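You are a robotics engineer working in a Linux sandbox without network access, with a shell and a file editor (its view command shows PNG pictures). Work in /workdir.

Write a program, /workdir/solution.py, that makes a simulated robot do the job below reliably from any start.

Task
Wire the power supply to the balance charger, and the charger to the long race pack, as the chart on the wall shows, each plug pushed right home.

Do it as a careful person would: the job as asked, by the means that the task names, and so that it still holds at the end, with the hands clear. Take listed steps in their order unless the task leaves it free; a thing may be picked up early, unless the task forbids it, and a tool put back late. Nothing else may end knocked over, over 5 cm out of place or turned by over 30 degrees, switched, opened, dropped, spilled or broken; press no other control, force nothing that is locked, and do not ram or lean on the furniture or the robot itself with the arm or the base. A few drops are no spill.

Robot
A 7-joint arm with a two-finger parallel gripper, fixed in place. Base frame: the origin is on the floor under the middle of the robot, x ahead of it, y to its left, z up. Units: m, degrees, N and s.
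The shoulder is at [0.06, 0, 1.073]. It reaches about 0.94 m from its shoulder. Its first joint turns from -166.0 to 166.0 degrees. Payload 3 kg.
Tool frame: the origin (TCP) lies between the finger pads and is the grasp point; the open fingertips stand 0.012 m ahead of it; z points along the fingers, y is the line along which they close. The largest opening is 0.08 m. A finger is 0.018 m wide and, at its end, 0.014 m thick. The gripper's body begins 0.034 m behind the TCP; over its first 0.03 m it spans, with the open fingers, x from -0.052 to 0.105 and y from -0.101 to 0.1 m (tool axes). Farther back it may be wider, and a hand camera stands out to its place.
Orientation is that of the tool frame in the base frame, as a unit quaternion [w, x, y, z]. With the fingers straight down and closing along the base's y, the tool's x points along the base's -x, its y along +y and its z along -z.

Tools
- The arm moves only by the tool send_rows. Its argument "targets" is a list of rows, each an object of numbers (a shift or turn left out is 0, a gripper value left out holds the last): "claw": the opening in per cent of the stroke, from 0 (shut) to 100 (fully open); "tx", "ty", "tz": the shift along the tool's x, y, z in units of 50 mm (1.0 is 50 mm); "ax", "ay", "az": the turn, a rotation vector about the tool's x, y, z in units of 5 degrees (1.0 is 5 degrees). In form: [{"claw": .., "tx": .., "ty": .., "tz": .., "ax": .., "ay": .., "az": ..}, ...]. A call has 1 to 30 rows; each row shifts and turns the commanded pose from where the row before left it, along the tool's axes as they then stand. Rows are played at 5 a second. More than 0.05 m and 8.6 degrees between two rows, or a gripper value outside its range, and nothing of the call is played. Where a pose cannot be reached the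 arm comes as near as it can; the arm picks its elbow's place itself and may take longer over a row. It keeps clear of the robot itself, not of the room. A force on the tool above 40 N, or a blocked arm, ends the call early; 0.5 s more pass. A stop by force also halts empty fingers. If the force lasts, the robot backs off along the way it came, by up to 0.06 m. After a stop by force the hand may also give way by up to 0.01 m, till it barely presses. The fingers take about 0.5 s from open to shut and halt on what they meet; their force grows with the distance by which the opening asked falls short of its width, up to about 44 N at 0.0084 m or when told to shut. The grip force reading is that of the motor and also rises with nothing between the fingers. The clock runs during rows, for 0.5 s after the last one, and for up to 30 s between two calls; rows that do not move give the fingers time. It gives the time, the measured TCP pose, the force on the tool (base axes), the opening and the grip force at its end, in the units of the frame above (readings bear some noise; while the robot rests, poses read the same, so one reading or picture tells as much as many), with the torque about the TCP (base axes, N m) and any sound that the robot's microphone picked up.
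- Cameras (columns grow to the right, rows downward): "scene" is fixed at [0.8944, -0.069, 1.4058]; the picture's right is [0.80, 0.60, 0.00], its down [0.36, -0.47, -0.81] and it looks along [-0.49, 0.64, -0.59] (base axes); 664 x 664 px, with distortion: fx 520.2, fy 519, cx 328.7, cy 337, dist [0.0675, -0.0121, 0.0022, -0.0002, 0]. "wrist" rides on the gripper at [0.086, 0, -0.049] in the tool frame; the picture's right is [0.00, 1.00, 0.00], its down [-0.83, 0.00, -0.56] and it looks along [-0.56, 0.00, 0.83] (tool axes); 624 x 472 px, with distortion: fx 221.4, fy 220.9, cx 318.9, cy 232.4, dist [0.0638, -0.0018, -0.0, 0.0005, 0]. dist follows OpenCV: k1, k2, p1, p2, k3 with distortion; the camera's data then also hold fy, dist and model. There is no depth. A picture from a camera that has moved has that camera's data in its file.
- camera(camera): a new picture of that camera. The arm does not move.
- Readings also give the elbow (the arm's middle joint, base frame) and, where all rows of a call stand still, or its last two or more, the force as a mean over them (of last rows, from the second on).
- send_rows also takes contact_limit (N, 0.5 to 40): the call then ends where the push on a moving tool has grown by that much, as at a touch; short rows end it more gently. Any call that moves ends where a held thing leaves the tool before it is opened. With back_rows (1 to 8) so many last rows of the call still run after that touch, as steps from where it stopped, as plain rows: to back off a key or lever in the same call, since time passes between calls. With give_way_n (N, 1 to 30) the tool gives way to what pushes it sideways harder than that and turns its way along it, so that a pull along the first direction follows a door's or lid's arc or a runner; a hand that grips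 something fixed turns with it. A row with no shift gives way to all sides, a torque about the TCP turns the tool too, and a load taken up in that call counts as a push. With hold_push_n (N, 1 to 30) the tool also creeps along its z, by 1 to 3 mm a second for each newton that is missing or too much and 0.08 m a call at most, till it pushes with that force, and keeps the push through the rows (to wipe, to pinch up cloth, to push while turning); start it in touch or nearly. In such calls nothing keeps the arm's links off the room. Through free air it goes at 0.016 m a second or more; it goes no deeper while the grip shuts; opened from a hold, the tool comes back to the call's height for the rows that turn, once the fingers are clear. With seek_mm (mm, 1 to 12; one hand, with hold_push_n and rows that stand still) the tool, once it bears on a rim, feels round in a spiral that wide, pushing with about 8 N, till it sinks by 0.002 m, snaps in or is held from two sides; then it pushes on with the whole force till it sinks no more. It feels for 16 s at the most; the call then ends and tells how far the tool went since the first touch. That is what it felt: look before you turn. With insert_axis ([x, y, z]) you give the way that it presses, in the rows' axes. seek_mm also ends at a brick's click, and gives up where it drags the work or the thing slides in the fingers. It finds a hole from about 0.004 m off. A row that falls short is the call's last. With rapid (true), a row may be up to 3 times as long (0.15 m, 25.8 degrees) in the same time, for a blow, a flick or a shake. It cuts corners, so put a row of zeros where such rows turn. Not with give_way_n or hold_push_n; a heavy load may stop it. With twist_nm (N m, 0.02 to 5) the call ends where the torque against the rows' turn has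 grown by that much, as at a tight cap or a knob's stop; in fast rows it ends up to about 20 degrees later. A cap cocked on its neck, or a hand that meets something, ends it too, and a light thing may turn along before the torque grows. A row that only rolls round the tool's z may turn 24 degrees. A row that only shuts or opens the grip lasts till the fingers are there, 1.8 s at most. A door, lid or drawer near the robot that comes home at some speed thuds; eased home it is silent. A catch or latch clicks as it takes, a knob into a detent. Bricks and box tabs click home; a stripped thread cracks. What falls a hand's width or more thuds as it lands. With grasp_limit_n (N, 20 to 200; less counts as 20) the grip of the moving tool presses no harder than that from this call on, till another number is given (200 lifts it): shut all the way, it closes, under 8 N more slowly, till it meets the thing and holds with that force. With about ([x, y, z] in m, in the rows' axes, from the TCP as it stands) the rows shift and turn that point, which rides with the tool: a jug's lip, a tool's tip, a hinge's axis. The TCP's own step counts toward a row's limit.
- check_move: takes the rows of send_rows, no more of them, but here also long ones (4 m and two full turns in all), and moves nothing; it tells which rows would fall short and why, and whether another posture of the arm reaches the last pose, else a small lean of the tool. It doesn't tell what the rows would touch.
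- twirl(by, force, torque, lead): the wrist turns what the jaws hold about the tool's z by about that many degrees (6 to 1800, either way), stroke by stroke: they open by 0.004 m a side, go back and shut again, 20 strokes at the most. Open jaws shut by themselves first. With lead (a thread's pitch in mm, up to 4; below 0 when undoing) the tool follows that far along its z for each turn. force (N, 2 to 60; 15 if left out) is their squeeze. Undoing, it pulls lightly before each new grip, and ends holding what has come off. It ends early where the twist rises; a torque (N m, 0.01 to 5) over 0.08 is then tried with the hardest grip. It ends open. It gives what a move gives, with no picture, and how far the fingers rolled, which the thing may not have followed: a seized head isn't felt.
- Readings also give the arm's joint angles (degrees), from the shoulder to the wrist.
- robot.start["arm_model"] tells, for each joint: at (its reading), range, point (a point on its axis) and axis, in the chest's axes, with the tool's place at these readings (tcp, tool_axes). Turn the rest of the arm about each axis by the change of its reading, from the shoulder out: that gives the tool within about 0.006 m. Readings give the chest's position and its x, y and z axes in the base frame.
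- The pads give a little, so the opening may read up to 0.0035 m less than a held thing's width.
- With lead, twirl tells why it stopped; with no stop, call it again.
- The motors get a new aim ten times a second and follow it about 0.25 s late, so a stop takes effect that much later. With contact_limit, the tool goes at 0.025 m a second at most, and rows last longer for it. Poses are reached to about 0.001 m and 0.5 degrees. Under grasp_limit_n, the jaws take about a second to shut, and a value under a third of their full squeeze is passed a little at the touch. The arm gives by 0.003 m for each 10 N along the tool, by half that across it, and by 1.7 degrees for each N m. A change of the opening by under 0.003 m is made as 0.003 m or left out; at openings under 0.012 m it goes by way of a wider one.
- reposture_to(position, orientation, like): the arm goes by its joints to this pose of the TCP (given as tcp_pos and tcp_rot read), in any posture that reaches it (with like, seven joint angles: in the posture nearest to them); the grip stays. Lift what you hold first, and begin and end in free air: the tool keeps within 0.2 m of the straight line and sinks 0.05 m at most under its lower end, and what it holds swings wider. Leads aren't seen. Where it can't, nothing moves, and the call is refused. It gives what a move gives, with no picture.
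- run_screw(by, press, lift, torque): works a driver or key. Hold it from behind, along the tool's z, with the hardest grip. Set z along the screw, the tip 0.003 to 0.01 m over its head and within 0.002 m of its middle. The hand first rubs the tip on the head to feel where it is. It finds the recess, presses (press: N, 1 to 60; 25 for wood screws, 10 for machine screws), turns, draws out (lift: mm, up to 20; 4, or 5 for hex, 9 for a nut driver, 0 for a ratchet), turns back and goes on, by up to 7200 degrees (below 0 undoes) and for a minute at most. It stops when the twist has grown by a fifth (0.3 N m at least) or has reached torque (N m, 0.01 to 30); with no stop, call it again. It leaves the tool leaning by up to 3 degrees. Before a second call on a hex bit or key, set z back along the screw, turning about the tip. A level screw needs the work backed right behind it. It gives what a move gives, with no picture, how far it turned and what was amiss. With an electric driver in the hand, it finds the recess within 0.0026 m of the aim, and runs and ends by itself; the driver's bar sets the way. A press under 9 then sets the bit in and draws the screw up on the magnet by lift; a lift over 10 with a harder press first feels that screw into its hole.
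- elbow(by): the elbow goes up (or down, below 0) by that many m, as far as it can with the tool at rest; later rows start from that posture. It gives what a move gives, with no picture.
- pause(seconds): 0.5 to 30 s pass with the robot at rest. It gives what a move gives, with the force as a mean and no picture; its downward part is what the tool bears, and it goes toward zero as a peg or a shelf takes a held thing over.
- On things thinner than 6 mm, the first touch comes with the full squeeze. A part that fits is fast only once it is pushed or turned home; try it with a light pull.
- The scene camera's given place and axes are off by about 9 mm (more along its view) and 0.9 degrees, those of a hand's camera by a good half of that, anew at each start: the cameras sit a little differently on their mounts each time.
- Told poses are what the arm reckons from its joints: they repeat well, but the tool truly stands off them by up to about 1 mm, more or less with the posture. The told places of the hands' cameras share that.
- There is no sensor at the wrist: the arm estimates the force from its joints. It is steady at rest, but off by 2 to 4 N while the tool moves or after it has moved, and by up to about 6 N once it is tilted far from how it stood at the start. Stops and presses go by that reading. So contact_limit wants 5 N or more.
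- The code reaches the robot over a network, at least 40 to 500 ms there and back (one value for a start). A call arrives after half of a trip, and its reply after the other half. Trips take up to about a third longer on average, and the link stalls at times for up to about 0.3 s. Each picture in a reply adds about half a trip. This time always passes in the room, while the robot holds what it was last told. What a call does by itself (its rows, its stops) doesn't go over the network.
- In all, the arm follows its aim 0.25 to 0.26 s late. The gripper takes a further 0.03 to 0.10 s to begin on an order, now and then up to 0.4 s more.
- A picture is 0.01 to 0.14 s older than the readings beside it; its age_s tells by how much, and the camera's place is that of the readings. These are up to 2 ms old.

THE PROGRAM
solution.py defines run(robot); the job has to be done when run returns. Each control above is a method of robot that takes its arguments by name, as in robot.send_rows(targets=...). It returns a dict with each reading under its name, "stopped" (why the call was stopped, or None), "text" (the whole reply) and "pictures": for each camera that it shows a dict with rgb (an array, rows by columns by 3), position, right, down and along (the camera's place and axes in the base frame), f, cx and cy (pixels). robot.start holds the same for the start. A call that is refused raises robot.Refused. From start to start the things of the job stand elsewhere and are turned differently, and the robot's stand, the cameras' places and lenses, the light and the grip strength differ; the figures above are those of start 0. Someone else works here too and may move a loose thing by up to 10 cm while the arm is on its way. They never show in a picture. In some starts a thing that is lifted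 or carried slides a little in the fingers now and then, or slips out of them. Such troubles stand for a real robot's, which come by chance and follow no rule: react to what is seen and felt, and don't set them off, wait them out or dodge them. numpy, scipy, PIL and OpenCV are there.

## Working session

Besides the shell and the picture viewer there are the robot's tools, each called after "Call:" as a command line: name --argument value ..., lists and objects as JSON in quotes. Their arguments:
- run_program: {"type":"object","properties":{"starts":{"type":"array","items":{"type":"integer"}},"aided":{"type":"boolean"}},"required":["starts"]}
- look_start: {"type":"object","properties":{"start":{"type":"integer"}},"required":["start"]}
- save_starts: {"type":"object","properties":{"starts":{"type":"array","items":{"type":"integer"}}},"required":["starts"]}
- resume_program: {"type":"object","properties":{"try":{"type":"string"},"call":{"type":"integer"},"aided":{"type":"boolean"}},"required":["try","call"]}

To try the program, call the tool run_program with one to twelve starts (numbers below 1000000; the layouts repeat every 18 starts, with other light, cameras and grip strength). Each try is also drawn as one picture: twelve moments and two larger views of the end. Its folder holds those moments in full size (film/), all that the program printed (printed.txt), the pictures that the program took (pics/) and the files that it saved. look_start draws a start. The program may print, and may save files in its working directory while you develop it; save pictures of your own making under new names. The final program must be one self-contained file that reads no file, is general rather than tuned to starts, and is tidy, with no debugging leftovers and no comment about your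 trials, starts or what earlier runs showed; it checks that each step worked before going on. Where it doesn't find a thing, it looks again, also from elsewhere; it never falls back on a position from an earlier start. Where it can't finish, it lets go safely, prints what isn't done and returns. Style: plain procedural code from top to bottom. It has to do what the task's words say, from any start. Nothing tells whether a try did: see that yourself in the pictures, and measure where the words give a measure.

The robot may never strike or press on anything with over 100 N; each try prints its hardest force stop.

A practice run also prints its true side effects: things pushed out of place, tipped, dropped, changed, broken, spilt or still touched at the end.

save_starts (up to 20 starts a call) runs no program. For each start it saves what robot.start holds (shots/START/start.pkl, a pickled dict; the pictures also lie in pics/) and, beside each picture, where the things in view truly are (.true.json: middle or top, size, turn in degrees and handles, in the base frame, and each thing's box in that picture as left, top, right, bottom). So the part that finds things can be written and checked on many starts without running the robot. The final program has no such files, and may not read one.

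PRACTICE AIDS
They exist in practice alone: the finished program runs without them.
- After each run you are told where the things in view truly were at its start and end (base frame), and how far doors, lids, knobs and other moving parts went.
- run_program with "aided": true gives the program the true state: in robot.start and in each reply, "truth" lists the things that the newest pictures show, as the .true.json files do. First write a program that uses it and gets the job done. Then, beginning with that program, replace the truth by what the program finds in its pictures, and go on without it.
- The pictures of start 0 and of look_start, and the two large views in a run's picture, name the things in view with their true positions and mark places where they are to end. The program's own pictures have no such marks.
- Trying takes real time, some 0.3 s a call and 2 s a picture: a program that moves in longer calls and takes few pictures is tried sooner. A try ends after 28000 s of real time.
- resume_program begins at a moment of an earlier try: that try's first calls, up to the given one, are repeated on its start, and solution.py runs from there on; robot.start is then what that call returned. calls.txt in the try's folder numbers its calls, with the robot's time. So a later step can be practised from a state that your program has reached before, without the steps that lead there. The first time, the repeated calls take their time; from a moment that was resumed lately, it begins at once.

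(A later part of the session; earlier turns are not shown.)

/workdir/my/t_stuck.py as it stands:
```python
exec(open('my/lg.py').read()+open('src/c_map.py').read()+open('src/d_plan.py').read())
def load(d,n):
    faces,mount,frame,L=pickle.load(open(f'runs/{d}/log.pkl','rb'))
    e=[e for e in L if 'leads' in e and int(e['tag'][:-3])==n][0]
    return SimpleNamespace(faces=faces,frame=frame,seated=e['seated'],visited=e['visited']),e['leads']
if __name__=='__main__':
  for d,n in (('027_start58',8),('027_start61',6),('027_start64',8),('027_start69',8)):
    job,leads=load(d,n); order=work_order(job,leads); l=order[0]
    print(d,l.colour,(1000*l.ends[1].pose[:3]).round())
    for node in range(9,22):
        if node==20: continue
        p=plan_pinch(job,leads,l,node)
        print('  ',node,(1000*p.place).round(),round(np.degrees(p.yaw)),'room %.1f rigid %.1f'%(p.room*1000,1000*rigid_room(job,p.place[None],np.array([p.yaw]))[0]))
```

```bash
cd /workdir; cat src/d_plan.py
```

```text
# ---------------------------------------------------------------- room for the hand

def soft_obstacles(leads, own, index, skip):
    """Spheres (x, y, z, radius) along all leads, but for the points of the own line that skip names."""
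    spheres = []
    for lead in leads:
        line = lead_line(lead, index)
        radius = np.full(len(line), 0.002)
        radius[:5] = radius[-5:] = 0.006
        line = np.column_stack([line, radius])
        line = np.stack([line[:-1], (line[:-1] + line[1:]) / 2], 1)
        spheres.append((np.delete(line, skip, 0) if lead is own else line).reshape(-1, 4))
        spheres += [np.column_stack([plug_points(end.pose, [5, 1000 * PIN_LENGTH[lead.colour]], [0]), [0.002] * 2])
                    for n, end in enumerate(lead.ends) if not end.socket and (lead is not own or n != index)]
    return np.vstack(spheres)


def soft_room(spheres, places, yaws, openings, ahead=0.0):
    """Room between leads and what comes down on them: the fingers, the camera and a strip ahead."""
    dx, dy, dz = np.moveaxis(spheres[:, :3] - places[:, None], -1, 0)
    cos, sin = np.cos(yaws)[:, None], np.sin(yaws)[:, None]
    along, across = dx * cos + dy * sin, dy * cos - dx * sin
    raised = ramp(dz, -0.005, 0.02)
    gaps = rectangle_gap(along, across, -0.008 - 0.007 * raised, 0.011, openings[:, None] / 2 + 0.014)
    gaps = np.minimum(gaps, rectangle_gap(along, across, 0, ahead, 0.002))
    gaps = np.minimum(gaps, np.maximum(rectangle_gap(along, across, -0.115, -0.03, 0.022), 0.03 - dz))
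    return np.maximum(gaps - spheres[:, 3], -0.013 - dz - spheres[:, 3]).min(1)


def rigid_room(job, places, yaws, tilt=TILT):
    """Room between the hand and the housings, the seated plugs and what stands beside the bench."""
    boxes = [(front, 0.2, right, left, height) for front, right, left, height in device_boxes(job)]
    boxes.append((-0.4, 0.2, -1.0, BENCH_RIGHT_END, 0.11))
    for socket in job.seated:
        x, y, z = seated_pose(job, socket)[:3]
        boxes.append((x - 0.032, x, y - 0.007, y + 0.007, z + PLUG_AXIS))
    hand = np.array([(x, y, -0.034) for x in np.linspace(-0.034, 0.034, 7) for y in np.linspace(-0.104, 0.104, 13)]
                    + [(x, y, z) for x, z in ((-0.052, -0.042), (0.06, -0.03), (0.085, -0.03), (0.106, -0.03))
                       for y in (-0.022, 0, 0.022)]
                    + [(x, side * y, z) for x in (-0.01, 0.01) for side in (-1, 1)
                       for y, z in ((0.01, 0.012), (0.025, 0.012), (0.036, -0.022))]) @ hand_axes(0, tilt).T
    cos, sin = np.cos(yaws)[:, None], np.sin(yaws)[:, None]
    x, y = places[:, :1] + hand[:, 0] * cos - hand[:, 1] * sin, places[:, 1:2] + hand[:, 0] * sin + hand[:, 1] * cos
    z = places[:, 2:] + hand[:, 2]
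    return np.min([np.maximum(rectangle_gap(x, y - (right + left) / 2, near, far, (left - right) / 2), z - top).min(1)
                   for near, far, right, left, top in boxes], axis=0)


def wrist_turn(job, places, yaws):
    """How far out the wrist has to be for these places and yaws, and how far it has to turn to the right."""
    wrists = from_shoulder(job, places - WRIST_LENGTH * pointing(yaws, 0 * yaws + TILT - np.pi / 2))
    return np.linalg.norm(wrists, axis=-1), np.arctan2(wrists[..., 1], wrists[..., 0]) - wrap(yaws)


def arm_reaches(job, places, yaws):
    """Whether the places are neither too near nor too far for the arm, and its last joint can give these yaws."""
    reach, turn = wrist_turn(job, places, yaws)
    return (reach > WRIST_REACH[0]) & (reach < WRIST_REACH[1]) \
        & (turn < np.radians(105)) & (abs(wrap(yaws)) < np.radians(150))


def visits(job, places):
    """How often the fingers were sent to each of these places since a plug last went in."""
    return sum((np.linalg.norm(places - place, axis=-1) < 0.01 for place in job.visited), np.zeros(len(places)))


def hold_room(job, spheres, places, yaws, openings, ahead=0.0):
    """The room that each way to take hold leaves; well below 0 if the arm cannot give it, or has tried it twice."""
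    room = np.minimum(soft_room(spheres, places, yaws, openings, ahead) - 0.0015, rigid_room(job, places, yaws) - 0.003)
    return np.where(arm_reaches(job, places, yaws) & (visits(job, places) < 2), room, -0.03)


def opening_for(width, skew):
    return 0.006 + width / np.cos(skew) + 0.018 * abs(np.tan(skew))


def best_grip(job, spheres, colour, pose):
    """The best grip on a plug for pushing it in. Its room is below 0 if none will do.

    The fingers may come down askew: they turn the plug as they shut.
    """
    depth, skew = (grid.ravel() for grid in np.meshgrid((0.018, 0.0205, 0.023), np.radians(range(-30, 31, 5))))
    places = pose[:3] - depth[:, None] * pointing(pose[3], pose[4])
    places[:, 2] = GRIP_HEIGHT + np.where(places[:, 2] > PLUG_AXIS + 0.005, places[:, 2] - PLUG_AXIS, 0)
    yaws, openings = wrap(pose[3] + skew), opening_for(0.012, skew)
    room = hold_room(job, spheres, places, yaws, openings, depth[:, None] + PIN_LENGTH[colour] + 0.002)
    room = np.where(abs(pose[4]) < np.radians(12), room, -0.03)
    best = (np.minimum(room, 0.008) - 0.006 * abs(skew) - 0.3 * (depth - 0.018) + (room > 0)).argmax()
    return SimpleNamespace(place=places[best], yaw=yaws[best], opening=openings[best], depth=depth[best],
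                           room=room[best])


def plan_grip(job, leads, lead, index):
    return best_grip(job, soft_obstacles(leads, lead, index, slice(0, 9)), lead.colour, lead.ends[index].pose)


def plan_pinch(job, leads, lead, node):
    """The best way to pinch the lead at this node, for a drag. Its room is below 0 if none will do.

    In a narrow place the fingers come down off centre, with one of them close beside the cable.
    """
    if node in GRIP_NODES:
        index, at, width, asides = GRIP_NODES.index(node), 2, 0.012, 0
    else:
        index, at, width, asides = 0, 5 + round((node - 2) / (NODES - 5) * (len(lead.cable) - 1)), 0.006, (0, -1, 1)
    line = lead_line(lead, index)
    tangent = line[at - 1] - line[at + 1]
    skew, flip, aside = (grid.ravel() for grid in np.meshgrid(np.radians([0, -15, 15, -30, 30]), (0, np.pi), asides))
    yaws, openings = wrap(np.arctan2(tangent[1], tangent[0]) + skew + flip), opening_for(width, skew)
    places = np.append(line[at, :2], max(GRIP_HEIGHT - 0.001, line[at, 2] + 0.005)) \
        + 0.003 * aside[:, None] * pointing(yaws + np.pi / 2, 0 * yaws)
    spheres = soft_obstacles(leads, lead, index, slice(max(at - 4, 0), max(at + 4, 9)))
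    room = np.minimum(hold_room(job, spheres, places, yaws, openings), np.where(aside, 0.001, 1))
    room = np.where((places[:, 0] > 0.01 - BENCH_DEPTH) & (places[:, 2] < 0.02), room, -0.03)
    best = (np.minimum(room, 0.008) - 0.006 * abs(skew) - 0.001 * abs(yaws) + (room > 0)).argmax()
    return SimpleNamespace(node=node, place=places[best], yaw=yaws[best], opening=openings[best], room=room[best])


# ---------------------------------------------------------------- foreseeing how the leads will lie

def lead_nodes(lead):
    """The lead in the plan as evenly spaced nodes from nose to nose, three of them on each plug."""
    first, last = (plug_points(end.pose, [0, -18, -36], [0]) for end in lead.ends)
    return np.vstack([first, respaced(lead.cable, NODES - 4)[1:-1], last[::-1]])[:, :2]


def slide(lead, nodes, node, shifts, turns):
    """How the lead slides when it is held at one node, which is shifted and turned: its nodes by step and way.

    Each step is the least movement, against friction and stiffness, that keeps the lead's length.
    """
    links, bends = np.diff(np.eye(NODES), axis=0), np.diff(np.eye(NODES), 2, axis=0)
    friction, stiffness = np.ones(NODES), np.full(NODES - 2, 800.0)
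    friction[:3], friction[-3:] = (1e5 if end.socket else (8, 150, 8) for end in lead.ends)
    friction[node], stiffness[[0, -1]] = 1e6, 2e4
    chord = links[node - 1] + links[node]
    drag = np.kron(np.diag(friction) + bends.T * stiffness @ bends + 2e4 * np.outer(chord, chord), np.eye(2))
    lengths = np.linalg.norm(np.diff(nodes, axis=0), axis=1)
    states = [np.repeat(nodes[None], len(shifts), 0)]
    for _ in range(SLIDE_STEPS):
        swing = turns[:, None] * (chord @ states[-1])[:, ::-1] * (-1, 1)
        drive = (1e6 * np.kron(np.eye(NODES)[node], shifts) + 2e4 * np.kron(chord, swing)) / SLIDE_STEPS
        runs = np.diff(states[-1], axis=1)
        now = np.linalg.norm(runs, axis=2)
        stretch = (links[:, :, None] * (runs / now[..., None])[:, :, None]).reshape(len(shifts), NODES - 1, -1)
        load = drive + 2e4 * ((lengths - now)[:, None] @ stretch)[:, 0]
        motion = np.linalg.solve(drag + 2e4 * stretch.transpose(0, 2, 1) @ stretch, load[..., None])
        states.append(states[-1] + motion.reshape(-1, NODES, 2))
    return np.array(states[1:])


def carried(lead, nodes, index, noses):
    """The lead's nodes once this plug is brought to each of the places, pointing at the sockets."""
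    nose, grip = (nodes[::-1] if index else nodes)[:2]
    turns = np.full(len(noses), -np.arctan2(*(nose - grip)[::-1]))
    return slide(lead, nodes, GRIP_NODES[index], noses - (0.018, 0) - grip, turns)[-1]


def loose_plugs(lead, nodes):
    """For each loose plug of the lead: its grip point, its pin's tip and the nodes from its end on."""
    return [(own[..., 1, :], 1.8 * own[..., 0, :] - 0.8 * own[..., 1, :], own)
            for end, own in zip(lead.ends, (nodes, nodes[..., ::-1, :])) if not end.socket]


def loop_depth(job, link, grip, tip):
    """How far a plug intrudes on the place that the lead of this link takes up once it is in."""
    left, right = (seated_pose(job, socket)[1] for socket in link)
    span = left - right
    gaps = [rectangle_gap(point[..., 0], point[..., 1] - (left + right) / 2, 0.4 * span - 0.155, 1, span / 2 - 0.06)
            for point in (grip, tip)]
    return np.maximum(0.088 - gaps[0], 0.064 - gaps[1])


def gap_to(lead, points):
    """The distance in the plan from each point to the lead; infinite beyond 0.05."""
    return cKDTree(respaced(lead_line(lead)[:, :2], 110)).query(points, distance_upper_bound=0.05)[0]


def mess(job, leads, order, lead, nodes):
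    """How much this lead would hinder the work, in each of the shapes that nodes gives.

    order holds the open leads by their turn; what hinders the first of them counts most.
    """
    turn = {each.link: n for n, each in enumerate(order)}
    weight = {each.link: 1.0 if each is order[0] else 0.4 for each in leads}
    others = [other for other in leads if other is not lead]
    earlier = [other for other in others if turn.get(other.link, -1) < turn[lead.link]]
    middle = np.mean([seated_pose(job, socket)[1] for socket in lead.link])
    line = respaced(nodes, 3 * NODES)
    near, far = np.triu_indices(NODES, 6)
    total = ramp(np.linalg.norm(nodes[..., near, :] - nodes[..., far, :], axis=-1).min(-1), 0.045, 0.01)
    for grip, tip, own in loose_plugs(lead, nodes):
        yaw = np.arctan2(tip[..., 1] - grip[..., 1], tip[..., 0] - grip[..., 0])
        twist = np.maximum(abs(yaw), wrist_turn(job, grip @ np.eye(2, 3), yaw)[1])
        swing = np.clip(abs(yaw) - 0.3, 0, np.pi / 2)
        gaps = [np.linalg.norm(own[..., 5:, :] - grip[..., None, :], axis=-1).min(-1)]
        gaps += [np.minimum(gap_to(other, grip), gap_to(other, tip) + 0.02) for other in others]
        total += weight[lead.link] * (ramp(np.min(gaps, axis=0), 0.04, 0.022) + 0.15 * abs(yaw) + ramp(twist, 1.6, 2.4)
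                                      + ramp(grip[..., 0] + 0.104 * np.sin(swing) + 0.04 * np.cos(swing), -0.04, 0))
        total += abs(grip[..., 1] - middle) + 40 * abs(grip - np.clip(grip, *PLUG_AREA)).sum(-1)
        for other in earlier:
            depth = loop_depth(job, other.link, grip, tip)
            total += weight[other.link] * (0.6 * ramp(depth, -0.012, 0.008) + 6 * np.maximum(depth, 0))
    for other in others:
        for grip, _, _ in loose_plugs(other, lead_nodes(other)):
            total += weight[other.link] * ramp(np.linalg.norm(line - grip, axis=-1).min(-1), 0.04, 0.022)
        goes_first = 0 <= turn.get(other.link, -1) < turn[lead.link]
        if other.link in lead.hooked:
            harm = 0.1
        elif other.link in lead.under:
            harm = 0.2 if goes_first else weight[lead.link]
        else:
            harm = weight[other.link] if goes_first else 0.2
        contact = ramp(gap_to(other, line), 0.012, 0.004)
        total += harm * (contact.max(-1) + 0.03 * contact.sum(-1))
    return total


# ---------------------------------------------------------------- choosing the next move

def plug_moves(job, leads, lead):
    """The plugs of this lead that can be gripped, with their sockets; first the one that leaves the other most room."""
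    nodes = lead_nodes(lead)
    runs = np.diff(nodes, axis=0)
    first = lead.ends[0].socket or lead.link[int(wrap(np.diff(np.arctan2(runs[:, 1], runs[:, 0]))).sum() < 0)]
    moves = []
    for index, socket in enumerate(lead.link if first == lead.link[0] else lead.link[::-1]):
        grip = None if lead.ends[index].socket else plan_grip(job, leads, lead, index)
        if grip is None or grip.room <= 0:
            continue
        after = carried(lead, nodes, index, seated_pose(job, socket)[None, :2])[0]
        leaves = 0.05
        if not lead.ends[1 - index].socket:
            own = after if index else after[::-1]
            spheres = np.vstack([soft_obstacles([other for other in leads if other is not lead], None, 0, None),
                                 np.column_stack([respaced(own[4:], 50), np.full((50, 2), 0.003)])])
            pose = np.r_[own[0], PLUG_AXIS, np.arctan2(*(own[0] - own[2])[::-1]), 0]
            leaves = best_grip(job, spheres, lead.colour, pose).room
        moves.append(SimpleNamespace(lead=lead, index=index, socket=socket, grip=grip, after=after, leaves=leaves))
    return sorted(moves, key=lambda each: -min(each.leaves, 0.02) - min(each.grip.room, 0.004))


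def is_ready(job, leads, lead):
    """Whether this lead can go in now without fouling another, or its own second plug."""
    plugs = [plug for other in leads if other is not lead for plug in loose_plugs(other, lead_nodes(other))]
    return bool(lead.moves and lead.moves[0].leaves > 0.002 and lead.under <= lead.hooked
                and all(loop_depth(job, lead.link, grip, tip) < 0.005 for grip, tip, _ in plugs))


def work_order(job, leads):
    """The open leads, stage by stage, in the order in which they hinder each other least; a begun one first."""
    stages = [[lead for lead in leads if lead.link in stage and not job.seated >= set(lead.link)] for stage in STAGES]
    stages = [stage for stage in stages if stage]
    if not stages:
        return []
    for lead in leads:
        lead.moves = plug_moves(job, leads, lead) if any(lead is due for due in stages[0]) else []

    def hindrance(order):
        return 20 * job.seated.isdisjoint(order[0].link) - 2 * is_ready(job, leads, order[0]) \
            + sum(mess(job, leads, order, lead, lead_nodes(lead)) for lead in order)

    return min((list(first) + list(then) for first in permutations(stages[0])
                for then in permutations(sum(stages[1:], []))), key=hindrance)


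def drag_risks(job, leads, lead, pinch, goals, yaws, states):
    """What speaks against each drag, by step and way: the hand or a plug running into something, or a taut cable."""
    places, yaws = goals.reshape(-1, 3), yaws.ravel()
    others = [other for other in leads if other is not lead]
    room = soft_room(soft_obstacles(others, None, 0, None), places + DRAG_LIFT * UP, yaws, 0 * yaws + 0.008)
    fine = (rigid_room(job, places, yaws) > 0.003) & arm_reaches(job, places, yaws) \
        & (places[:, :2] > WORK_AREA[0]).all(1) & (places[:, :2] < WORK_AREA[1]).all(1)
    if lead.ends[0].socket:
        reach = np.linalg.norm(places - plug_points(lead.ends[0].pose, [-1000 * PLUG_LENGTH], [0]), axis=1)
        fine &= reach < 0.88 * 0.018 * (pinch.node - 2)
    risks = np.where(fine, ramp(room, 0, -0.006), 100).reshape(goals.shape[:2])
    for (grip, _, own), (start, _, _) in zip(loose_plugs(lead, states), loose_plugs(lead, lead_nodes(lead))):
        moved = ramp(np.linalg.norm(grip - start, axis=-1), 0.005, 0.015)
        lifted = np.linalg.norm(start - pinch.place[:2]) < 0.01
        for other in others:
            meeting = ramp(gap_to(other, own[..., :3, :]).min(-1), 0.014, 0.008)
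            risks += (1.0 if other.link in lead.under else 0.1 if lifted else 0.5) * moved * meeting
    return np.maximum.accumulate(risks) + 0.3 * len(lead.under)


def plan_drag(job, leads, order, least_gain, urgent=False):
    """The pinch and drag, on any open lead, that promises to lessen the mess most; or None.

    An urgent drag has to shift a plug of the lead that is due, even if the fingers brush another cable.
    """
    lengths, angles, turns = np.array(DRAG_WAYS).T
    angles, turns = np.radians([angles, turns])
    shifts = lengths[:, None] * pointing(angles, 0 * angles)
    share = np.arange(1, SLIDE_STEPS + 1)[:, None] / SLIDE_STEPS
    best = None
    for lead in order[:1] if urgent else order:
        nodes = lead_nodes(lead)
        before = mess(job, leads, order, lead, nodes)
        stuck = [node for index, node in enumerate(GRIP_NODES) if lead is order[0] and not lead.ends[index].socket
                 and all(each.index != index or each.leaves < 0.002 for each in lead.moves)]
        for node in (GRIP_NODES[0], *range(3, NODES - 3), GRIP_NODES[1])[7 * bool(lead.ends[0].socket):]:
            pinch = plan_pinch(job, leads, lead, node)
            if pinch.room <= (-0.004 if urgent else 0):
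                continue
            goals, yaws = pinch.place + share[..., None] * shifts, pinch.yaw + share * turns
            states = slide(lead, nodes, node, shifts[:, :2], turns)
            freed = ramp(np.linalg.norm(states - nodes, axis=-1)[..., stuck], 0.01, 0.04).sum(-1)
            effort = 0.15 * share + 0.15 * (turns != 0) + 10 * (share * lengths < 0.024) \
                + 75 * max(0.004 - pinch.room, 0) + drag_risks(job, leads, lead, pinch, goals, yaws, states)
            gains = before - mess(job, leads, order, lead, states) + (3 if urgent else 0.3) * freed - effort
            choice = np.unravel_index(gains.argmax(), gains.shape)
            if gains[choice] > (best.gain if best else least_gain):
                best = SimpleNamespace(lead=lead, pinch=pinch, goal=goals[choice], yaw=yaws[choice], gain=gains[choice])
    return best


def choose_drag(job, leads, order):
    """The drag that it is better or necessary to make before the next plug; or None."""
    if not order[0].moves and job.drags < 16:
        return plan_drag(job, leads, order, 0.2) or plan_drag(job, leads, order, 0.2, urgent=True) \
            or plan_drag(job, leads, order, -5)
    return plan_drag(job, leads, order, 0.2) if job.drags < 4 and not is_ready(job, leads, order[0]) else None


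def free_spot(job, leads, order, due):
    """Where before its socket the plug in the hand can best be laid down: a place for the tool."""
    x, y = np.meshgrid(np.arange(-0.16, -0.05, 0.02), seated_pose(job, due.socket)[1] + np.arange(-0.1, 0.11, 0.02))
    noses = np.column_stack([x.ravel(), y.ravel()])
    yaws = np.zeros(len(noses))
    places = np.column_stack([noses - (due.grip.depth, 0), yaws + GRIP_HEIGHT])
    spheres = soft_obstacles([other for other in leads if other is not due.lead], None, 0, None)
    room = np.minimum(soft_room(spheres, places, yaws, yaws + 0.018, 0.033), rigid_room(job, places, yaws))
    span = np.linalg.norm(noses - due.after[-1 if due.index == 0 else 0], axis=1)
    cost = mess(job, leads, order, due.lead, carried(due.lead, due.after, due.index, noses)) \
        + 3 * ramp(room, 0.006, -0.004) + 30 * np.maximum(span - 0.27, 0) - 2 * noses[:, 0]
    return places[cost.argmin()]
```

```bash
cd /workdir; cat src/e_act.py; cat src/x_dev.py; cat my/mk.sh; ls my
```

```text
# ---------------------------------------------------------------- looking at the work in hand

def lies_as_mapped(job, leads):
    """Whether the leads under the hand, and above all their plugs, still lie where the map has them."""
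    view = hand_view(job)
    scores = colour_scores(view, 101)
    visible = np.float32(1 - view.hidden)
    for lead in leads:
        score = scores[..., COLOURS.index(lead.colour)]
        line = lead_line(lead)
        checks = [(line[(line[:, 0] < -0.045) & (line[:, 0] > -BENCH_DEPTH)], 13)]
        checks += [(plug_points(end.pose, np.linspace(-22, -3, 6), [-4, 4]), 3) for end in lead.ends
                   if np.linalg.norm(end.pose[:2] - job.aim[0][:2]) < 0.03]
        for points, slack in (check for check in checks if len(check[0])):
            pixels = project(view, points)[None]
            seen = (sample(visible, pixels)[0] > 0.99) & (np.linalg.norm(points - view.position, axis=1) < 0.22)
            hits = sample(ndimage.maximum_filter(score, slack), pixels)[0][seen]
            if len(hits) >= 8 and np.mean(hits > 0.25) < 0.4:
                return False
    return True


def plug_edges(colour, roll):
    """The edges of a six-sided plug that show from behind and above: pairs of points (ahead of the nose, left, up)."""
    def ring(ahead, radius, degrees):
        angles = np.radians(degrees)
        return np.column_stack([ahead + 0 * angles, radius * np.cos(angles), radius * np.sin(angles)])

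    def sides(points, lowest):
        return [edge for edge in zip(points[:-1], points[1:]) if edge[0][2] + edge[1][2] > 2 * lowest]

    corners, half = np.arange(-60, 241, 60) + roll, np.arange(0, 181, 45)
    nose, rear = ring(-2, 6, corners), ring(-28.5, 6, corners)
    boot, tail = ring(-30, 4.05, half), ring(-40.2, 2.5, half)
    edges = 2 * sides(nose, 2.5) + sides(rear, -3) + sides(boot, 0) + sides(tail, 0)
    edges += [(boot[0], tail[0]), (boot[-1], tail[-1])] + [edge for edge in zip(nose, rear) if edge[0][2] > 4]
    if colour != "white":
        edges += sides(ring(12, 2, np.arange(0, 181, 60)), 0)
    return np.array(edges) / 1000


def plug_in_hand(job, views, colour, depth):
    """The pitch of the held plug and how far its axis runs under the tool point.

    The views show it before different backgrounds, with the hand turned as it is now.
    """
    images = [np.log(view.rgb + np.float32(10)) for view in views]
    slopes = [[cv2.Sobel(image, -1, *order) / 8 for order in ((1, 0), (0, 1))] for image in images]
    left, under, pitch = (grid.reshape(-1, 1, 1) for grid in np.meshgrid(
        np.arange(-1.5, 1.6, 0.5) / 1000, np.arange(2, 16, 0.5) / 1000, np.radians(np.arange(0, 26, 1.5))))
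    fits = []
    for roll in (0, 15, 30, -15):
        ahead, across, up = np.moveaxis(plug_edges(colour, roll) + (depth + 0.0015, 0, 0), -1, 0)
        points = np.stack([ahead * np.cos(pitch) - up * np.sin(pitch), across + left,
                           ahead * np.sin(pitch) + up * np.cos(pitch) - under], -1)
        pixels = project(views[-1], tool_pose(job)[0] + points)
        edge = pixels[:, :, 1] - pixels[:, :, 0]
        unit = edge / np.linalg.norm(edge, axis=-1, keepdims=True)
        matches = []
        for pair in slopes:
            gx, gy = (np.array([sample(slope, pixels[:, :, 0] + share * edge) for share in (0.2, 0.5, 0.8)])
                      for slope in pair)
            square = np.linalg.norm((gx * unit[..., 1:] - gy * unit[..., :1]).mean(0), axis=-1)
            askew = np.linalg.norm(gx * unit[..., :1] + gy * unit[..., 1:], axis=-1).mean(0)
            matches.append(square / (square + 4 * askew + 0.015))
        score = (0.6 * np.mean(matches, 0) + 0.4 * np.min(matches, 0)).mean(1) \
            - (4 * abs(under - 0.0085) + 0.086 * pitch).ravel()
        fits.append((score.max(), pitch.ravel()[score.argmax()], under.ravel()[score.argmax()]))
    return max(fits)[1:]


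# ---------------------------------------------------------------- handling

def rise(job):
    """Lift the empty hand clear; if a cable holds it, go down again, open wider and give way to the pull."""
    start = job.aim[0]
    for _ in range(6):
        move(job, np.append(job.aim[0][:2], max(start[2], CLEAR_HEIGHT)), contact_limit=8)
        if job.aim[0][2] > (CLEAR_HEIGHT - 0.005 if job.reading["stopped"] else 0.04):
            return
        pull = job.reading["force"] @ job.frame[1]
        x, y, _ = job.aim[0] + 0.015 * heading(np.arctan2(pull[1], pull[0]))
        move(job, (min(x, max(start[0], -0.06)), y, start[2] + 0.015), contact_limit=10, opening=0.03)
    raise GiveUp("a cable holds the hand")


def let_go(job, opening):
    set_opening(job, opening)
    rise(job)


def leave_socket(job):
    """Let go of a seated plug and draw the fingers back from the housing before they rise."""
    set_opening(job, 0.018)
    move(job, job.aim[0] - (0.005, 0, 0))
    rise(job)


def holds_plug(job):
    return 0.0085 < job.reading["grip_width"] < 0.0128


def come_down(job, place):
    """Lower the fingers gently to this place. False if something is in their way."""
    if move(job, place + 0.02 * UP, contact_limit=10) and move(job, place + 0.003 * UP, step=0.0025, contact_limit=10):
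        move(job, place + job.aim[0] - tool_pose(job)[0], step=0.0008, contact_limit=10)
    return tool_pose(job)[0][2] < place[2] + 0.0018


def take(job, leads, grip):
    """Come down on a lead and shut the fingers on it. False if it isn't there or something is in the way."""
    mapped_twice = visits(job, grip.place[None])[0] > 0
    job.visited.append(grip.place)
    if not move(job, np.append(grip.place[:2], CLEAR_HEIGHT), hand_axes(grip.yaw), opening=grip.opening):
        return False
    if not lies_as_mapped(job, leads) and not mapped_twice:
        return False
    if not come_down(job, grip.place):
        rise(job)
        return False
    set_opening(job, 0)
    return True


def lay_down(job, place):
    """Put what the fingers hold on the bench at this place."""
    if job.reading["grip_width"] > 0.0005:
        axes = hand_axes(0)
        if travel(job, [(np.append(job.aim[0][:2], CARRY_HEIGHT), job.aim[1]),
                        (np.append(place[:2], CARRY_HEIGHT), axes)], contact_limit=10):
            come_down(job, place + 0.002 * UP)
    let_go(job, 0.018)


def hand_fits(job, mouth, depth, under, tilt):
    """Whether the hand stays clear of the housings with the plug home."""
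    return rigid_room(job, (mouth + (-depth - 0.003, 0, under))[None], np.zeros(1), tilt)[0] > -0.001


def press(job, rows, **options):
    """Play rows while pushing towards the socket. True if the plug snaps in."""
    snaps = job.snaps
    send(job, rows + [dict(tx=0.0)] * 3, hold_push_n=28, insert_axis=job.aim[1][0].tolist(), **options)
    job.aim = tool_pose(job)
    return job.snaps > snaps


def push_home(job, mouth, depth, pin, pitch, under):
    """Hold the plug level before the socket, feel for the hole and push until it snaps in; or draw it back."""
    tilt = TILT - pitch
    ready, axes = mouth + (-depth - pin - 0.006, 0, under), hand_axes(0, tilt)
    if not hand_fits(job, mouth, depth, under, tilt) or not move(job, ready, axes, step=0.004, contact_limit=10):
        return False
    move(job, 2 * ready - tool_pose(job)[0])
    if press(job, [], seek_mm=5):
        return True
    if "sank" in str(job.reading["stopped"]):
        way = -1 if np.arcsin(job.aim[1][0, 2]) > tilt + np.radians(1) else 1
        for _ in range(3):
            place, turned = job.aim
            if not holds_plug(job) or not hand_fits(job, mouth, depth, place[2] - mouth[2] + 0.001,
                                                    np.arcsin(turned[0, 2]) - way * np.radians(2)):
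                break
            if press(job, [dict(ay=0.4 * way)], about=((mouth - place) @ turned).tolist()):
                return True
    for _ in range(2):
        if move(job, np.append(ready[0] - 0.004, job.aim[0][1:]), step=0.003):
            break
    return False


def plug_in(job, leads, order, due):
    """Take a plug, carry it over the other leads and push it into its socket. True if it snapped home."""
    grip, pin, mouth = due.grip, PIN_LENGTH[due.lead.colour], seated_pose(job, due.socket)[:3]
    if not take(job, leads, grip):
        return False
    if not holds_plug(job):
        let_go(job, grip.opening)
        return False
    as_taken = tool_pose(job)[0][2] - grip.place[2] + GRIP_HEIGHT - PLUG_AXIS
    (x, y, _), axes = grip.place, hand_axes(0)
    way = [(np.array([x, y, CARRY_HEIGHT]), job.aim[1]), (np.array([min(x, -0.06), y, CARRY_HEIGHT]), job.aim[1]),
           (np.array([-0.06, mouth[1], CARRY_HEIGHT]), axes)]
    views = []
    for leg in (way, [(mouth + (-grip.depth - pin - 0.01, 0, as_taken), axes)]):
        if not (travel(job, leg, contact_limit=10) and holds_plug(job)):
            lay_down(job, free_spot(job, leads, order, due))
            return False
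        views.append(hand_view(job))
    pitch, under = plug_in_hand(job, views, due.lead.colour, grip.depth)
    if pitch < np.radians(4):
        holds = [(0.0, (under + as_taken) / 2), (np.radians(5), under)]
    else:
        holds = [(pitch, under), (0.0, as_taken)] if pitch < np.radians(11) else []
    for hold in holds:
        if holds_plug(job) and push_home(job, mouth, grip.depth, pin, *hold):
            job.seated.add(due.socket)
            leave_socket(job)
            return True
    lay_down(job, free_spot(job, leads, order, due))
    return False


def feel_for_plug(job, socket):
    """Find out by touch whether a plug still sits in this socket, and if so press it home once more."""
    place = seated_pose(job, socket)[:3] + (-0.02, 0, GRIP_HEIGHT - PLUG_AXIS)
    job.felt.add(socket)
    move(job, np.append(place[:2], CLEAR_HEIGHT), hand_axes(0), opening=0.018)
    if come_down(job, place):
        set_opening(job, 0)
        if holds_plug(job):
            press(job, [])
        else:
            job.seated.discard(socket)
    leave_socket(job)


def drag_lead(job, leads, drag):
    """Pinch a lead and draw it over the bench; if something holds it back, slacken it before letting go."""
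    if take(job, leads, drag.pinch):
        if job.reading["grip_width"] > 0.0004:
            lifted, axes = drag.pinch.place + DRAG_LIFT * UP, hand_axes(drag.yaw)
            way = [(lifted, job.aim[1]), (drag.goal + DRAG_LIFT * UP, axes), (drag.goal + 0.004 * UP, axes)]
            if not travel(job, way, contact_limit=8):
                back = lifted - job.aim[0]
                move(job, job.aim[0] + back * 0.02 / max(np.linalg.norm(back), 0.02), contact_limit=8)
        let_go(job, max(0.012, job.reading["grip_width"] + 0.007))


def advance(job, leads, order):
    """Put in the plug that is due, unless a lead has to be dragged first."""
    drag = choose_drag(job, leads, order)
    if drag:
        job.drags += 1
        drag_lead(job, leads, drag)
    elif not order[0].moves:
        raise GiveUp(f"a {order[0].colour} plug lies where the hand cannot get at it")
    elif plug_in(job, leads, order, order[0].moves[0]):
        job.drags, job.visited = 0, []


def stand_clear(job):
    """Set down whatever the fingers hold, and lift the hand."""
    try:
        job.aim = tool_pose(job)
        if job.seated or job.visited:
            if 0.0005 < job.reading["grip_width"] < 0.0115:
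                lay_down(job, np.array([min(job.aim[0][0], -0.1), job.aim[0][1], GRIP_HEIGHT]))
            let_go(job, 0.03)
    except (GiveUp, job.robot.Refused) as problem:
        print(f"The hand is not clear: {problem}.")


def run(robot):
    """Survey the bench, then map the leads and make one move at a time until all plugs are home."""
    job = SimpleNamespace(robot=robot, reading=robot.start, frame=(np.zeros(3), np.eye(3)), mount=np.zeros(6), faces={},
                          seated=set(), felt=set(), snaps=0, popped=False, drags=0, visited=[])
    job.aim = tool_pose(job)
    try:
        survey(job)
        for _ in range(60):
            leads = map_leads(job)
            order = work_order(job, leads)
            if not order:
                move(job, *camera_pose(job, PARKING_PLACE, 0, np.radians(-15)))
                print("All five leads are plugged in as the chart shows.")
                return
            advance(job, leads, order)
        raise GiveUp("too many attempts failed")
    except (GiveUp, robot.Refused) as problem:
        stand_clear(job)
        empty = [" ".join(socket) for link in LINKS for socket in link if socket not in job.seated]
        print(f"Not finished: {problem}. Sockets without a plug: {', '.join(empty) or 'none, but this is unchecked'}.")


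# ---- development logging
import pickle, time, traceback
_LOG = []
PLUG_COUNT = {"red": 4, "black": 4, "white": 2}
_F = []
def _p(*a):
    if not _F: _F.append(open('dev.txt', 'w'))
    print(*a, file=_F[0], flush=True)
def _mm(v): return ','.join('%.0f' % x for x in np.array(v) * [1000, 1000, 1000, 57.3, 57.3][:len(v)])
def _nm(l): return l.colour[0] + str(LINKS.index(l.link))
def _st(job):
    r = job.reading; p, R = tool_pose(job)
    return 't%d p%s tilt%.1f w%.1f F%s j%.0f,%.0f %s' % (r['time_s'], _mm(p), np.degrees(np.arcsin(R[0, 2])), 1000 * r['grip_width'], _mm(np.array(r['force']) @ job.frame[1] / 1000), *r['joint angles'][4:6], (r['stopped'] or '')[11:45] + 'SHORT' * ('out of reach' in r['text']))
def _wrap(name, after):
    f = globals()[name]
    def g(*a, **k):
        r = f(*a, **k)
        after(r, *a, **k)
        return r
    globals()[name] = g
_B = []
def _store(rgb):
    import tempfile
    if not _B: _B.append(tempfile.TemporaryFile())
    b = cv2.imencode('.png', rgb)[1].tobytes(); at = _B[0].tell(); _B[0].write(b); return at, len(b)
def _load():
    for e in _LOG:
        at, n = e['view'].rgb; _B[0].seek(at); e['view'].rgb = np.frombuffer(_B[0].read(n), np.uint8)
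_STEP = [0, 'survey']
_JOB = []
_SUM = []
def take_picture(job, camera='wrist'):
    _JOB[:] = [job]
    rep = listen(job, job.robot.camera(camera=camera)); view = as_view(rep['pictures'][camera])
    o, A = job.frame; view.position, view.axes = (view.position - o) @ A, A.T @ view.axes
    T = []
    for t in rep.get('truth') or []:
        if 'plug' in t['name']:
            T.append((t['name'].split()[0], (np.array(t['centre']) - o) @ A, wrap(np.radians(t['yaw'] + 90) - np.arctan2(A[1, 0], A[0, 0])), t['tilt']))
    v = remounted(view, job.mount)
    _LOG.append(dict(tag='%d%s' % tuple(_STEP), view=SimpleNamespace(**{**vars(v), 'rgb': _store(v.rgb)}), truth=T, tool=tool_pose(job), w=job.reading['grip_width'], seated=set(job.seated), t=job.reading['time_s']))
    job.truth = T
    return view
_map = map_leads
def map_leads(job):
    _STEP[:] = _STEP[0] + 1, 'map'; t0 = time.time(); s0 = set(job.seated)
    leads = _map(job); _STEP[1] = 'act'
    _LOG[-1]['leads'] = leads; _LOG[-1]['visited'] = list(job.visited)
    _p('MAP', _STEP[0], 't%d' % job.reading['time_s'], 'real%.0f' % (time.time() - t0), ' '.join('%s:%.0f%s' % (_nm(l), l.cost, ''.join('<%d' % LINKS.index(k) for k in l.under)) for l in leads), 'min%.2f' % min(e.score for l in leads for e in l.ends), 'LOST %s' % (s0 - job.seated) if s0 - job.seated else '')
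    return leads
def _heard(r, job, reply):
    h = [l for l in reply['text'].split('\n') if l.startswith('heard') and l != 'heard: snap']
    if h: _p('    ', h, _st(job)); _SUM.append('<%s>' % h[0][7:])
def _ev(s, *a): _SUM.append(s); _p(' ', s, *a)
_wrap('listen', _heard)
_wrap('survey', lambda r, job: _p('survey', job.frame[0].round(4), round(np.degrees(np.arctan2(job.frame[1][1, 0], job.frame[1][0, 0])), 2), _mm(job.mount[:3]), [_mm(f) for f in job.faces.values()]))
_wrap('find_leads', lambda r, job, v, c: len(r) * 2 < PLUG_COUNT[c] and _ev('MISSING' + c[0]))
_wrap('work_order', lambda r, job, leads: r and _p('  order', ' '.join(map(_nm, r)), 'ready', is_ready(job, leads, r[0]), ['%s room%.0f leaves%.0f skew%.0f' % (_mm(m.lead.ends[m.index].pose), m.grip.room * 1000, m.leaves * 1000, np.degrees(wrap(m.grip.yaw - m.lead.ends[m.index].pose[3]))) for m in r[0].moves]))
def _dl(r, job, leads, d):
    [e for e in _LOG if 'leads' in e][-1]['drag'] = d
    d.after = slide(d.lead, lead_nodes(d.lead), d.pinch.node, (d.goal - d.pinch.place)[None, :2], np.array([d.yaw - d.pinch.yaw]))[-1, 0]
    _ev(('d' if d.yaw == d.pinch.yaw else 't') + _nm(d.lead), 'n%d at' % d.pinch.node, _mm(np.r_[d.pinch.place, d.pinch.yaw]), 'to', _mm(np.r_[d.goal, d.yaw]), 'room%.1f gain%.1f' % (d.pinch.room * 1000, d.gain))
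_wrap('drag_lead', _dl)
_ut = untwist
def untwist(job):
    r = job.reading; s = _st(job); _ut(job)
    if job.reading is not r: _ev('UNTWIST', s, '->', _st(job))
_wrap('lies_as_mapped', lambda r, *a: r or _ev('MOVED'))
_wrap('feel_for_plug', lambda r, job, s: _ev('FELT', s, s in job.seated))
_wrap('take', lambda r, job, leads, g: (r or _SUM.append('NOTAKE'), _p('  take', r, 'dz%.1f' % (1000 * (tool_pose(job)[0][2] - g.place[2])), _st(job))))
_wrap('send', lambda r, job, rows, **k: not r and 'hold_push_n' not in k and _p('    stop', _st(job)))
_wrap('press', lambda r, job, rows, **k: (r or _SUM.append('-'), _p('    press', r, _st(job))))
_wrap('lay_down', lambda r, job, p: _ev('LAY', _mm(p)))
def _ih(r, job, views, colour, depth):
    p = tool_pose(job)[0]; e = ''
    if job.truth:
        t = min(job.truth, key=lambda t: np.linalg.norm(t[1] - p)); e = 'true pitch%d d%s' % (t[3] - 90, _mm(t[1] - p))
    _p('  inhand %.1f %.1f' % (np.degrees(r[0]), r[1] * 1000), 'w%.1f' % (job.reading['grip_width'] * 1000), e)
_wrap('plug_in_hand', _ih)
_wrap('plug_in', lambda r, job, leads, order, m: _ev(_nm(m.lead).upper() + ('' if r else 'x'), m.socket))
_run = run
def run(robot):
    t0 = time.time()
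    try:
        _run(robot)
    except Exception:
        _p(traceback.format_exc()); raise
    finally:
        if _JOB:
            job = _JOB[0]; _p('END', len(job.seated), 'real%.0f' % (time.time() - t0), ' '.join(_SUM))
            _load(); pickle.dump((job.faces, job.mount, job.frame, _LOG), open('log.pkl', 'wb'))
cd /workdir; cat src/a_base.py src/b_survey.py src/c_map.py src/d_plan.py src/e_act.py > my/clean.py
if [ "$1" = dev ]; then cat my/clean.py src/x_dev.py > solution.py; else cp my/clean.py solution.py; fi
python3 -c "import solution"
ba0.py
ba1.py
ba2.py
clean.py
design.py
e1.py
e2.py
e3.py
e4.py
e5.py
exp.py
exp2.py
geo.py
head0.py
ih.py
ihd.pkl
ihs0.pkl
ihs1.pkl
lay.py
lg.py
maps.pkl
mk.sh
moves.pkl
o.npy
o1.txt
o2.txt
replay.py
resume.py
sc0.pkl
sc1.pkl
scene0.png
scene1.png
scene2.png
seq.py
sheet.py
show.py
slide.py
sol_030.py
src_027
src_030
src_old
t1.py
t2.py
t3.py
t_catch.py
t_cross.py
t_ih.py
t_ih2.py
t_ih3.py
t_ih4.py
t_ih5.py
t_ih6.py
t_map.py
t_mem.py
t_miss.py
t_mv.py
t_plan.py
t_pz.py
t_re.py
t_sc.py
t_sh.py
t_sim.py
t_slide.py
t_spot.py
t_st2.py
t_stuck.py
t_tr.py
t_under.py
z.png
z2.png
```

```bash
cd /workdir; cat my/t_spot.py; cat my/seq.py; cat my/t_st2.py; ls shots | tr '\n' ' '; ls runs/032_start112 runs/032_start112/pics; cat runs/032_start117/dev.txt
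```

```text
import pickle,time
exec(open('src/a_base.py').read()+open('src/b_survey.py').read())
for i in range(18):
    d=pickle.load(open(f'shots/{i}/start.pkl','rb'))
    o=[]
    for c in ('scene','wrist'):
        t=time.time(); f=spot_charger(as_view(d['pictures'][c]))
        o.append(f and (f[0].round(3),round(np.degrees(f[1]),1)))
    print(i,o,round(time.time()-t,2))
exec(open('my/lg.py').read()+open('src/c_map.py').read()+open('src/d_plan.py').read())
C=dict(red=(255,60,60),black=(60,140,255),white=(255,255,255))
def pic(leads,d=None,S=520,y0=0.36,y1=-0.56):
    px=lambda p:(int((y0-p[1])*S),int((0.015-p[0])*S)); im=np.zeros((int(.39*S),int((y0-y1)*S),3),np.uint8)+25
    cv2.line(im,px((0,1)),px((0,-1)),(90,90,90)); cv2.line(im,px((-.29,1)),px((-.29,-1)),(90,90,90)); im[:,0]=90
    segs=[]
    for l in leads:
        N=lead_line(l); segs+=[((N[i,2]+N[i+1,2])/2,N[i],N[i+1],l.colour,5 if i<5 or i>len(N)-7 else 1+(N[i,2]>0.012)) for i in range(len(N)-1)]
    for z,a,b,c,w in sorted(segs,key=lambda s:s[0]): cv2.line(im,px(a),px(b),C[c],int(w))
    if d is not None:
        cv2.arrowedLine(im,px(d.pinch.place),px(d.goal),(0,255,0),1); hasattr(d,'after') and cv2.polylines(im,[np.array([px(p) for p in d.after])],False,(200,200,0))
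    return im
if __name__=='__main__':
    ims=[];labs=[]; kw=eval('dict(%s)'%sys.argv[2]) if len(sys.argv)>2 else {}
    for a in sys.argv[1].split():
        d,r=a.split(':'); L=pickle.load(open(f'runs/{d}/log.pkl','rb'))[3]; lo,hi=map(int,r.split('-'))
        for e in L:
            if 'leads' in e and lo<=int(e['tag'][:-3])<=hi: ims.append(pic(e['leads'],e.get('drag') or ('pinch' in e and SimpleNamespace(pinch=SimpleNamespace(place=e['pinch'][0]),goal=e['pinch'][0]-0.02*heading(np.radians(e['pinch'][1]))) or None),**kw)); labs.append(d[9:]+' '+e['tag'][:-3]+' '+' '.join('%d<%d'%(LINKS.index(l.link),LINKS.index(k)) for l in e['leads'] for k in l.under))
    sheet(ims,'my/z.png',max(1,1500//ims[0].shape[1]),1,labs)
exec(open('my/t_stuck.py').read().split("if __name__")[0]); exec(open('my/seq.py').read().split('\n',1)[1].split("if __name__")[0])
ims=[];labs=[]
for a in sys.argv[1].split():
    d,n=a.split(':'); job,leads=load(d,int(n)); job.drags=0; job.visited=[]; order=work_order(job,leads); t=time.time()
    g=plan_drag(job,leads,order,0.2,True) if len(sys.argv)>3 else choose_drag(job,leads,order); print(a,g and (g.lead.colour,(g.pinch.place*1000).round(),round(g.pinch.room*1000,1),(g.goal*1000).round(),round(g.gain,2)),round(time.time()-t))
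    if g: d=g; g.after=slide(d.lead,lead_nodes(d.lead),d.pinch.node,(d.goal-d.pinch.place)[None,:2],np.array([d.yaw-d.pinch.yaw]))[-1,0]; print('    node',g.pinch.node,'yaw',np.degrees([g.pinch.yaw,g.yaw]).round())
    ims.append(pic(leads,g,**eval('dict(%s)'%sys.argv[2]))); labs.append(a)
sheet(ims,'my/z.png',max(1,1500//ims[0].shape[1]),1,labs)
0 1 10 11 12 13 14 15 16 17 2 3 4 5 6 7 8 9 runs/032_start112:
calls.txt
dev.txt
film
film.png
log.pkl
pics
printed.txt
solution.py

runs/032_start112/pics:
000_scene.json
000_scene.png
000_wrist.json
000_wrist.png
002_wrist.json
002_wrist.png
005_wrist.json
005_wrist.png
007_wrist.json
007_wrist.png
009_wrist.json
009_wrist.png
survey [0.413  0.5613 0.7494] 45.08 -4,4,-3 ['0,0,42,0', '-0,153,42,0', '0,-297,42,-0']
MAP 1 t72 real119 r0:6 r2:5 b1:5 b4:13 w3:11<2<4 min0.57 
  order b1 r0 r2 w3 b4 ready True ['-105,118,6,16,0 room30 leaves23 skew0', '-81,38,6,16,0 room34 leaves18 skew0']
  take True dz0.3 t108 p-122,113,15 tilt7.9 w11.0 F-1,1,2 j-7,14 
  inhand 0.0 8.0 w11.0 true pitch1 d12,-1,-7
    press True t124 p-17,112,51 tilt6.0 w10.8 F-5,0,1 j-2,33 row 3: it sank and bears again, or
  B1 ('supply', '-')
MAP 2 t145 real69 r0:6 r2:5 b1:8 b4:13 w3:10<2<4 min0.55 
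  order b1 r0 r2 w3 b4 ready True ['-77,30,6,352,0 room18 leaves50 skew-0']
  take True dz-0.4 t178 p-94,33,14 tilt7.8 w11.2 F-2,1,2 j-2,15 
  inhand 0.0 7.5 w11.2 true pitch2 d12,-1,-6
    press False t195 p-23,-39,48 tilt6.8 w11.0 F-4,0,2 j-2,24 row 3: it sank and bears again, or
    press True t196 p-17,-39,48 tilt4.6 w10.8 F-20,-1,3 j-1,29 
  B1 ('charger', 'IN -')
MAP 3 t219 real80 r0:6 r2:5 b1:10 b4:12 w3:11<2<4 min0.56 
  order r0 r2 w3 b4 ready True ['-108,178,6,8,0 room34 leaves25 skew0', '-120,261,6,8,0 room34 leaves-5 skew0']
  take True dz-0.2 t253 p-126,175,14 tilt8.0 w11.0 F-1,3,1 j-13,19 
  inhand 0.0 8.5 w11.0 true pitch2 d12,-2,-7
    press True t273 p-17,-1,50 tilt5.9 w11.0 F-3,1,0 j-6,28 row 3: it sank and bears again, or
  R0 ('charger', 'IN +')
MAP 4 t296 real86 r0:6 r2:6 b1:11<0 b4:13 w3:10<2<4 min0.56 
  order r0 r2 w3 b4 ready True ['-126,256,6,77,0 room19 leaves50 skew0']
  take True dz-0.5 t329 p-131,238,14 tilt1.8 w11.0 F-0,2,1 j-11,24 
  inhand 0.0 9.5 w11.0 true pitch0 d10,-2,-8
    press True t346 p-15,152,51 tilt6.5 w11.0 F-4,1,-1 j-0,35 row 3: it sank and bears again, or
  R0 ('supply', '+')
MAP 5 t368 real82 r0:8 r2:5 b1:12<0 b4:13 w3:10<2<4 min0.58 
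  order r2 w3 b4 ready False ['-49,-236,6,6,0 room5 leaves5 skew0', '-58,-153,6,6,0 room5 leaves3 skew0']
  take True dz0.4 t410 p-150,-158,14 tilt7.8 w2.4 F-2,0,0 j13,5 
  dr2 n5 at -150,-158,14,-1 to -285,-121,14,-1 room3.1 gain1.4
MAP 6 t440 real97 r0:8 r2:6 b1:12<0 b4:13<2 w3:9<2<4 min0.60 
  order r2 w3 b4 ready False ['-126,-214,6,-4,0 room1 leaves34 skew0', '-190,-116,6,5,0 room33 leaves5 skew0']
  take True dz0.3 t481 p-112,-186,14 tilt7.8 w2.2 F-1,0,-0 j39,13 
  dw3 n4 at -112,-186,14,-2 to -238,-152,14,-2 room4.5 gain1.4
MAP 7 t511 real78 r0:8 r2:6 b1:11<0 b4:14<2 w3:11<2<4 min0.60 
  order r2 b4 w3 ready False ['-154,-208,6,10,0 room16 leaves9 skew0']
    stop t549 p-117,-269,14 tilt7.8 w4.2 F-4,1,5 j46,16 row 1: the force on the tool passe
  take True dz0.5 t549 p-117,-269,14 tilt7.8 w4.2 F-4,1,5 j46,16 row 1: the force on the tool passe
  dw3 n18 at -117,-270,14,-5 to -192,-399,14,-5 room13.1 gain1.9
MAP 8 t579 real44 r0:8 r2:6 b1:12<0 b4:14<2 w3:10<2<4 min0.60 
  order r2 b4 w3 ready False ['-155,-209,6,9,0 room14 leaves9 skew0']
  take True dz0.5 t618 p-119,-267,14 tilt8.2 w2.2 F0,1,4 j43,14 
  dw3 n18 at -119,-267,14,-3 to -194,-397,14,-3 room13.1 gain2.0
MAP 9 t648 real55 r0:8 r2:6 b1:12<0 b4:15<3<2 w3:8<2<4 min0.60 
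  order r2 b4 w3 ready False ['-154,-209,6,17,0 room7 leaves19 skew0', '-189,-114,6,13,0 room24 leaves17 skew0']
  take True dz0.4 t681 p-172,-214,15 tilt7.7 w11.0 F-1,-1,1 j45,8 
  inhand 0.0 8.0 w11.0 true pitch0 d13,-1,-8
    press True t699 p-19,-298,52 tilt6.7 w10.8 F-6,-1,0 j33,31 row 3: it sank and bears again, or
  R2 ('pack', '+')
MAP 10 t721 real71 r0:8 r2:7 b1:11<0 b4:14<3<2 w3:9<2<4 min0.60 
  order r2 b4 w3 ready False ['-188,-105,6,82,0 room10 leaves50 skew0']
  take True dz0.5 t757 p-189,-119,14 tilt1.1 w11.0 F-2,-0,4 j41,16 
  tr2 n21 at -190,-119,14,82 to -220,-67,14,14 room12.4 gain0.5
     ['heard: thud'] t767 p-220,-67,115 tilt7.7 w18.5 F-1,-0,-1 j17,14 
MAP 11 t784 real51 r0:8 r2:7 b1:11<0 b4:14<3 w3:8<2<4 min0.60 
  order r2 b4 w3 ready False ['-120,-76,6,16,0 room21 leaves50 skew0']
  take True dz0.5 t815 p-133,-79,14 tilt7.8 w11.0 F-1,1,1 j52,14 
  dr2 n21 at -134,-80,14,16 to -224,-80,14,16 room22.8 gain0.9
MAP 12 t843 real32 r0:8 r2:7 b1:11<0 b4:13<3<2 w3:8<2<4 min0.60 
  order r2 b4 w3 ready False ['-165,-96,6,20,0 room17 leaves50 skew0']
  take True dz0.5 t875 p-178,-100,14 tilt7.4 w11.0 F-3,1,5 j60,11 
  dr2 n21 at -178,-101,14,20 to -221,-76,14,20 room16.5 gain0.6
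MAP 13 t902 real33 r0:8 r2:7 b1:11<0 b4:14<3<2 w3:8<2<4 min0.60 
  order r2 b4 w3 ready False ['-187,-85,6,33,0 room25 leaves50 skew0']
  take True dz0.4 t929 p-199,-92,14 tilt6.7 w11.0 F-0,0,2 j64,11 
  tr2 n21 at -199,-93,14,33 to -221,-80,14,5 room28.8 gain0.5
     ['heard: thud'] t937 p-220,-80,114 tilt7.8 w18.0 F-1,1,-0 j22,15 
  MISSINGr
  MISSINGr
  MISSINGr
MAP 14 t1048 real212 r0:9 r2:36 b1:11<0 b4:15<3 w3:8<4 min0.34 
  order r2 b4 w3 ready False []
  take True dz0.8 t1082 p-155,-148,14 tilt4.9 w11.0 F-1,1,1 j59,20 
  dw3 n1 at -156,-148,14,51 to -181,-192,14,51 room30.5 gain0.5
  MISSINGr
  MISSINGr
  MISSINGr
  MISSINGr
  MISSINGr
END 5 real1981 B1 - B1 R0 R0 dr2 dw3 dw3 dw3 R2 tr2 <thud> dr2 dr2 tr2 <thud> MISSINGr MISSINGr MISSINGr dw3 MISSINGr MISSINGr MISSINGr MISSINGr MISSINGr
```

```bash
cd /workdir; python3 my/seq.py "032_start117:5-14" "y0=0.1,y1=-0.56,S=700"
```

```text
(no output)
```

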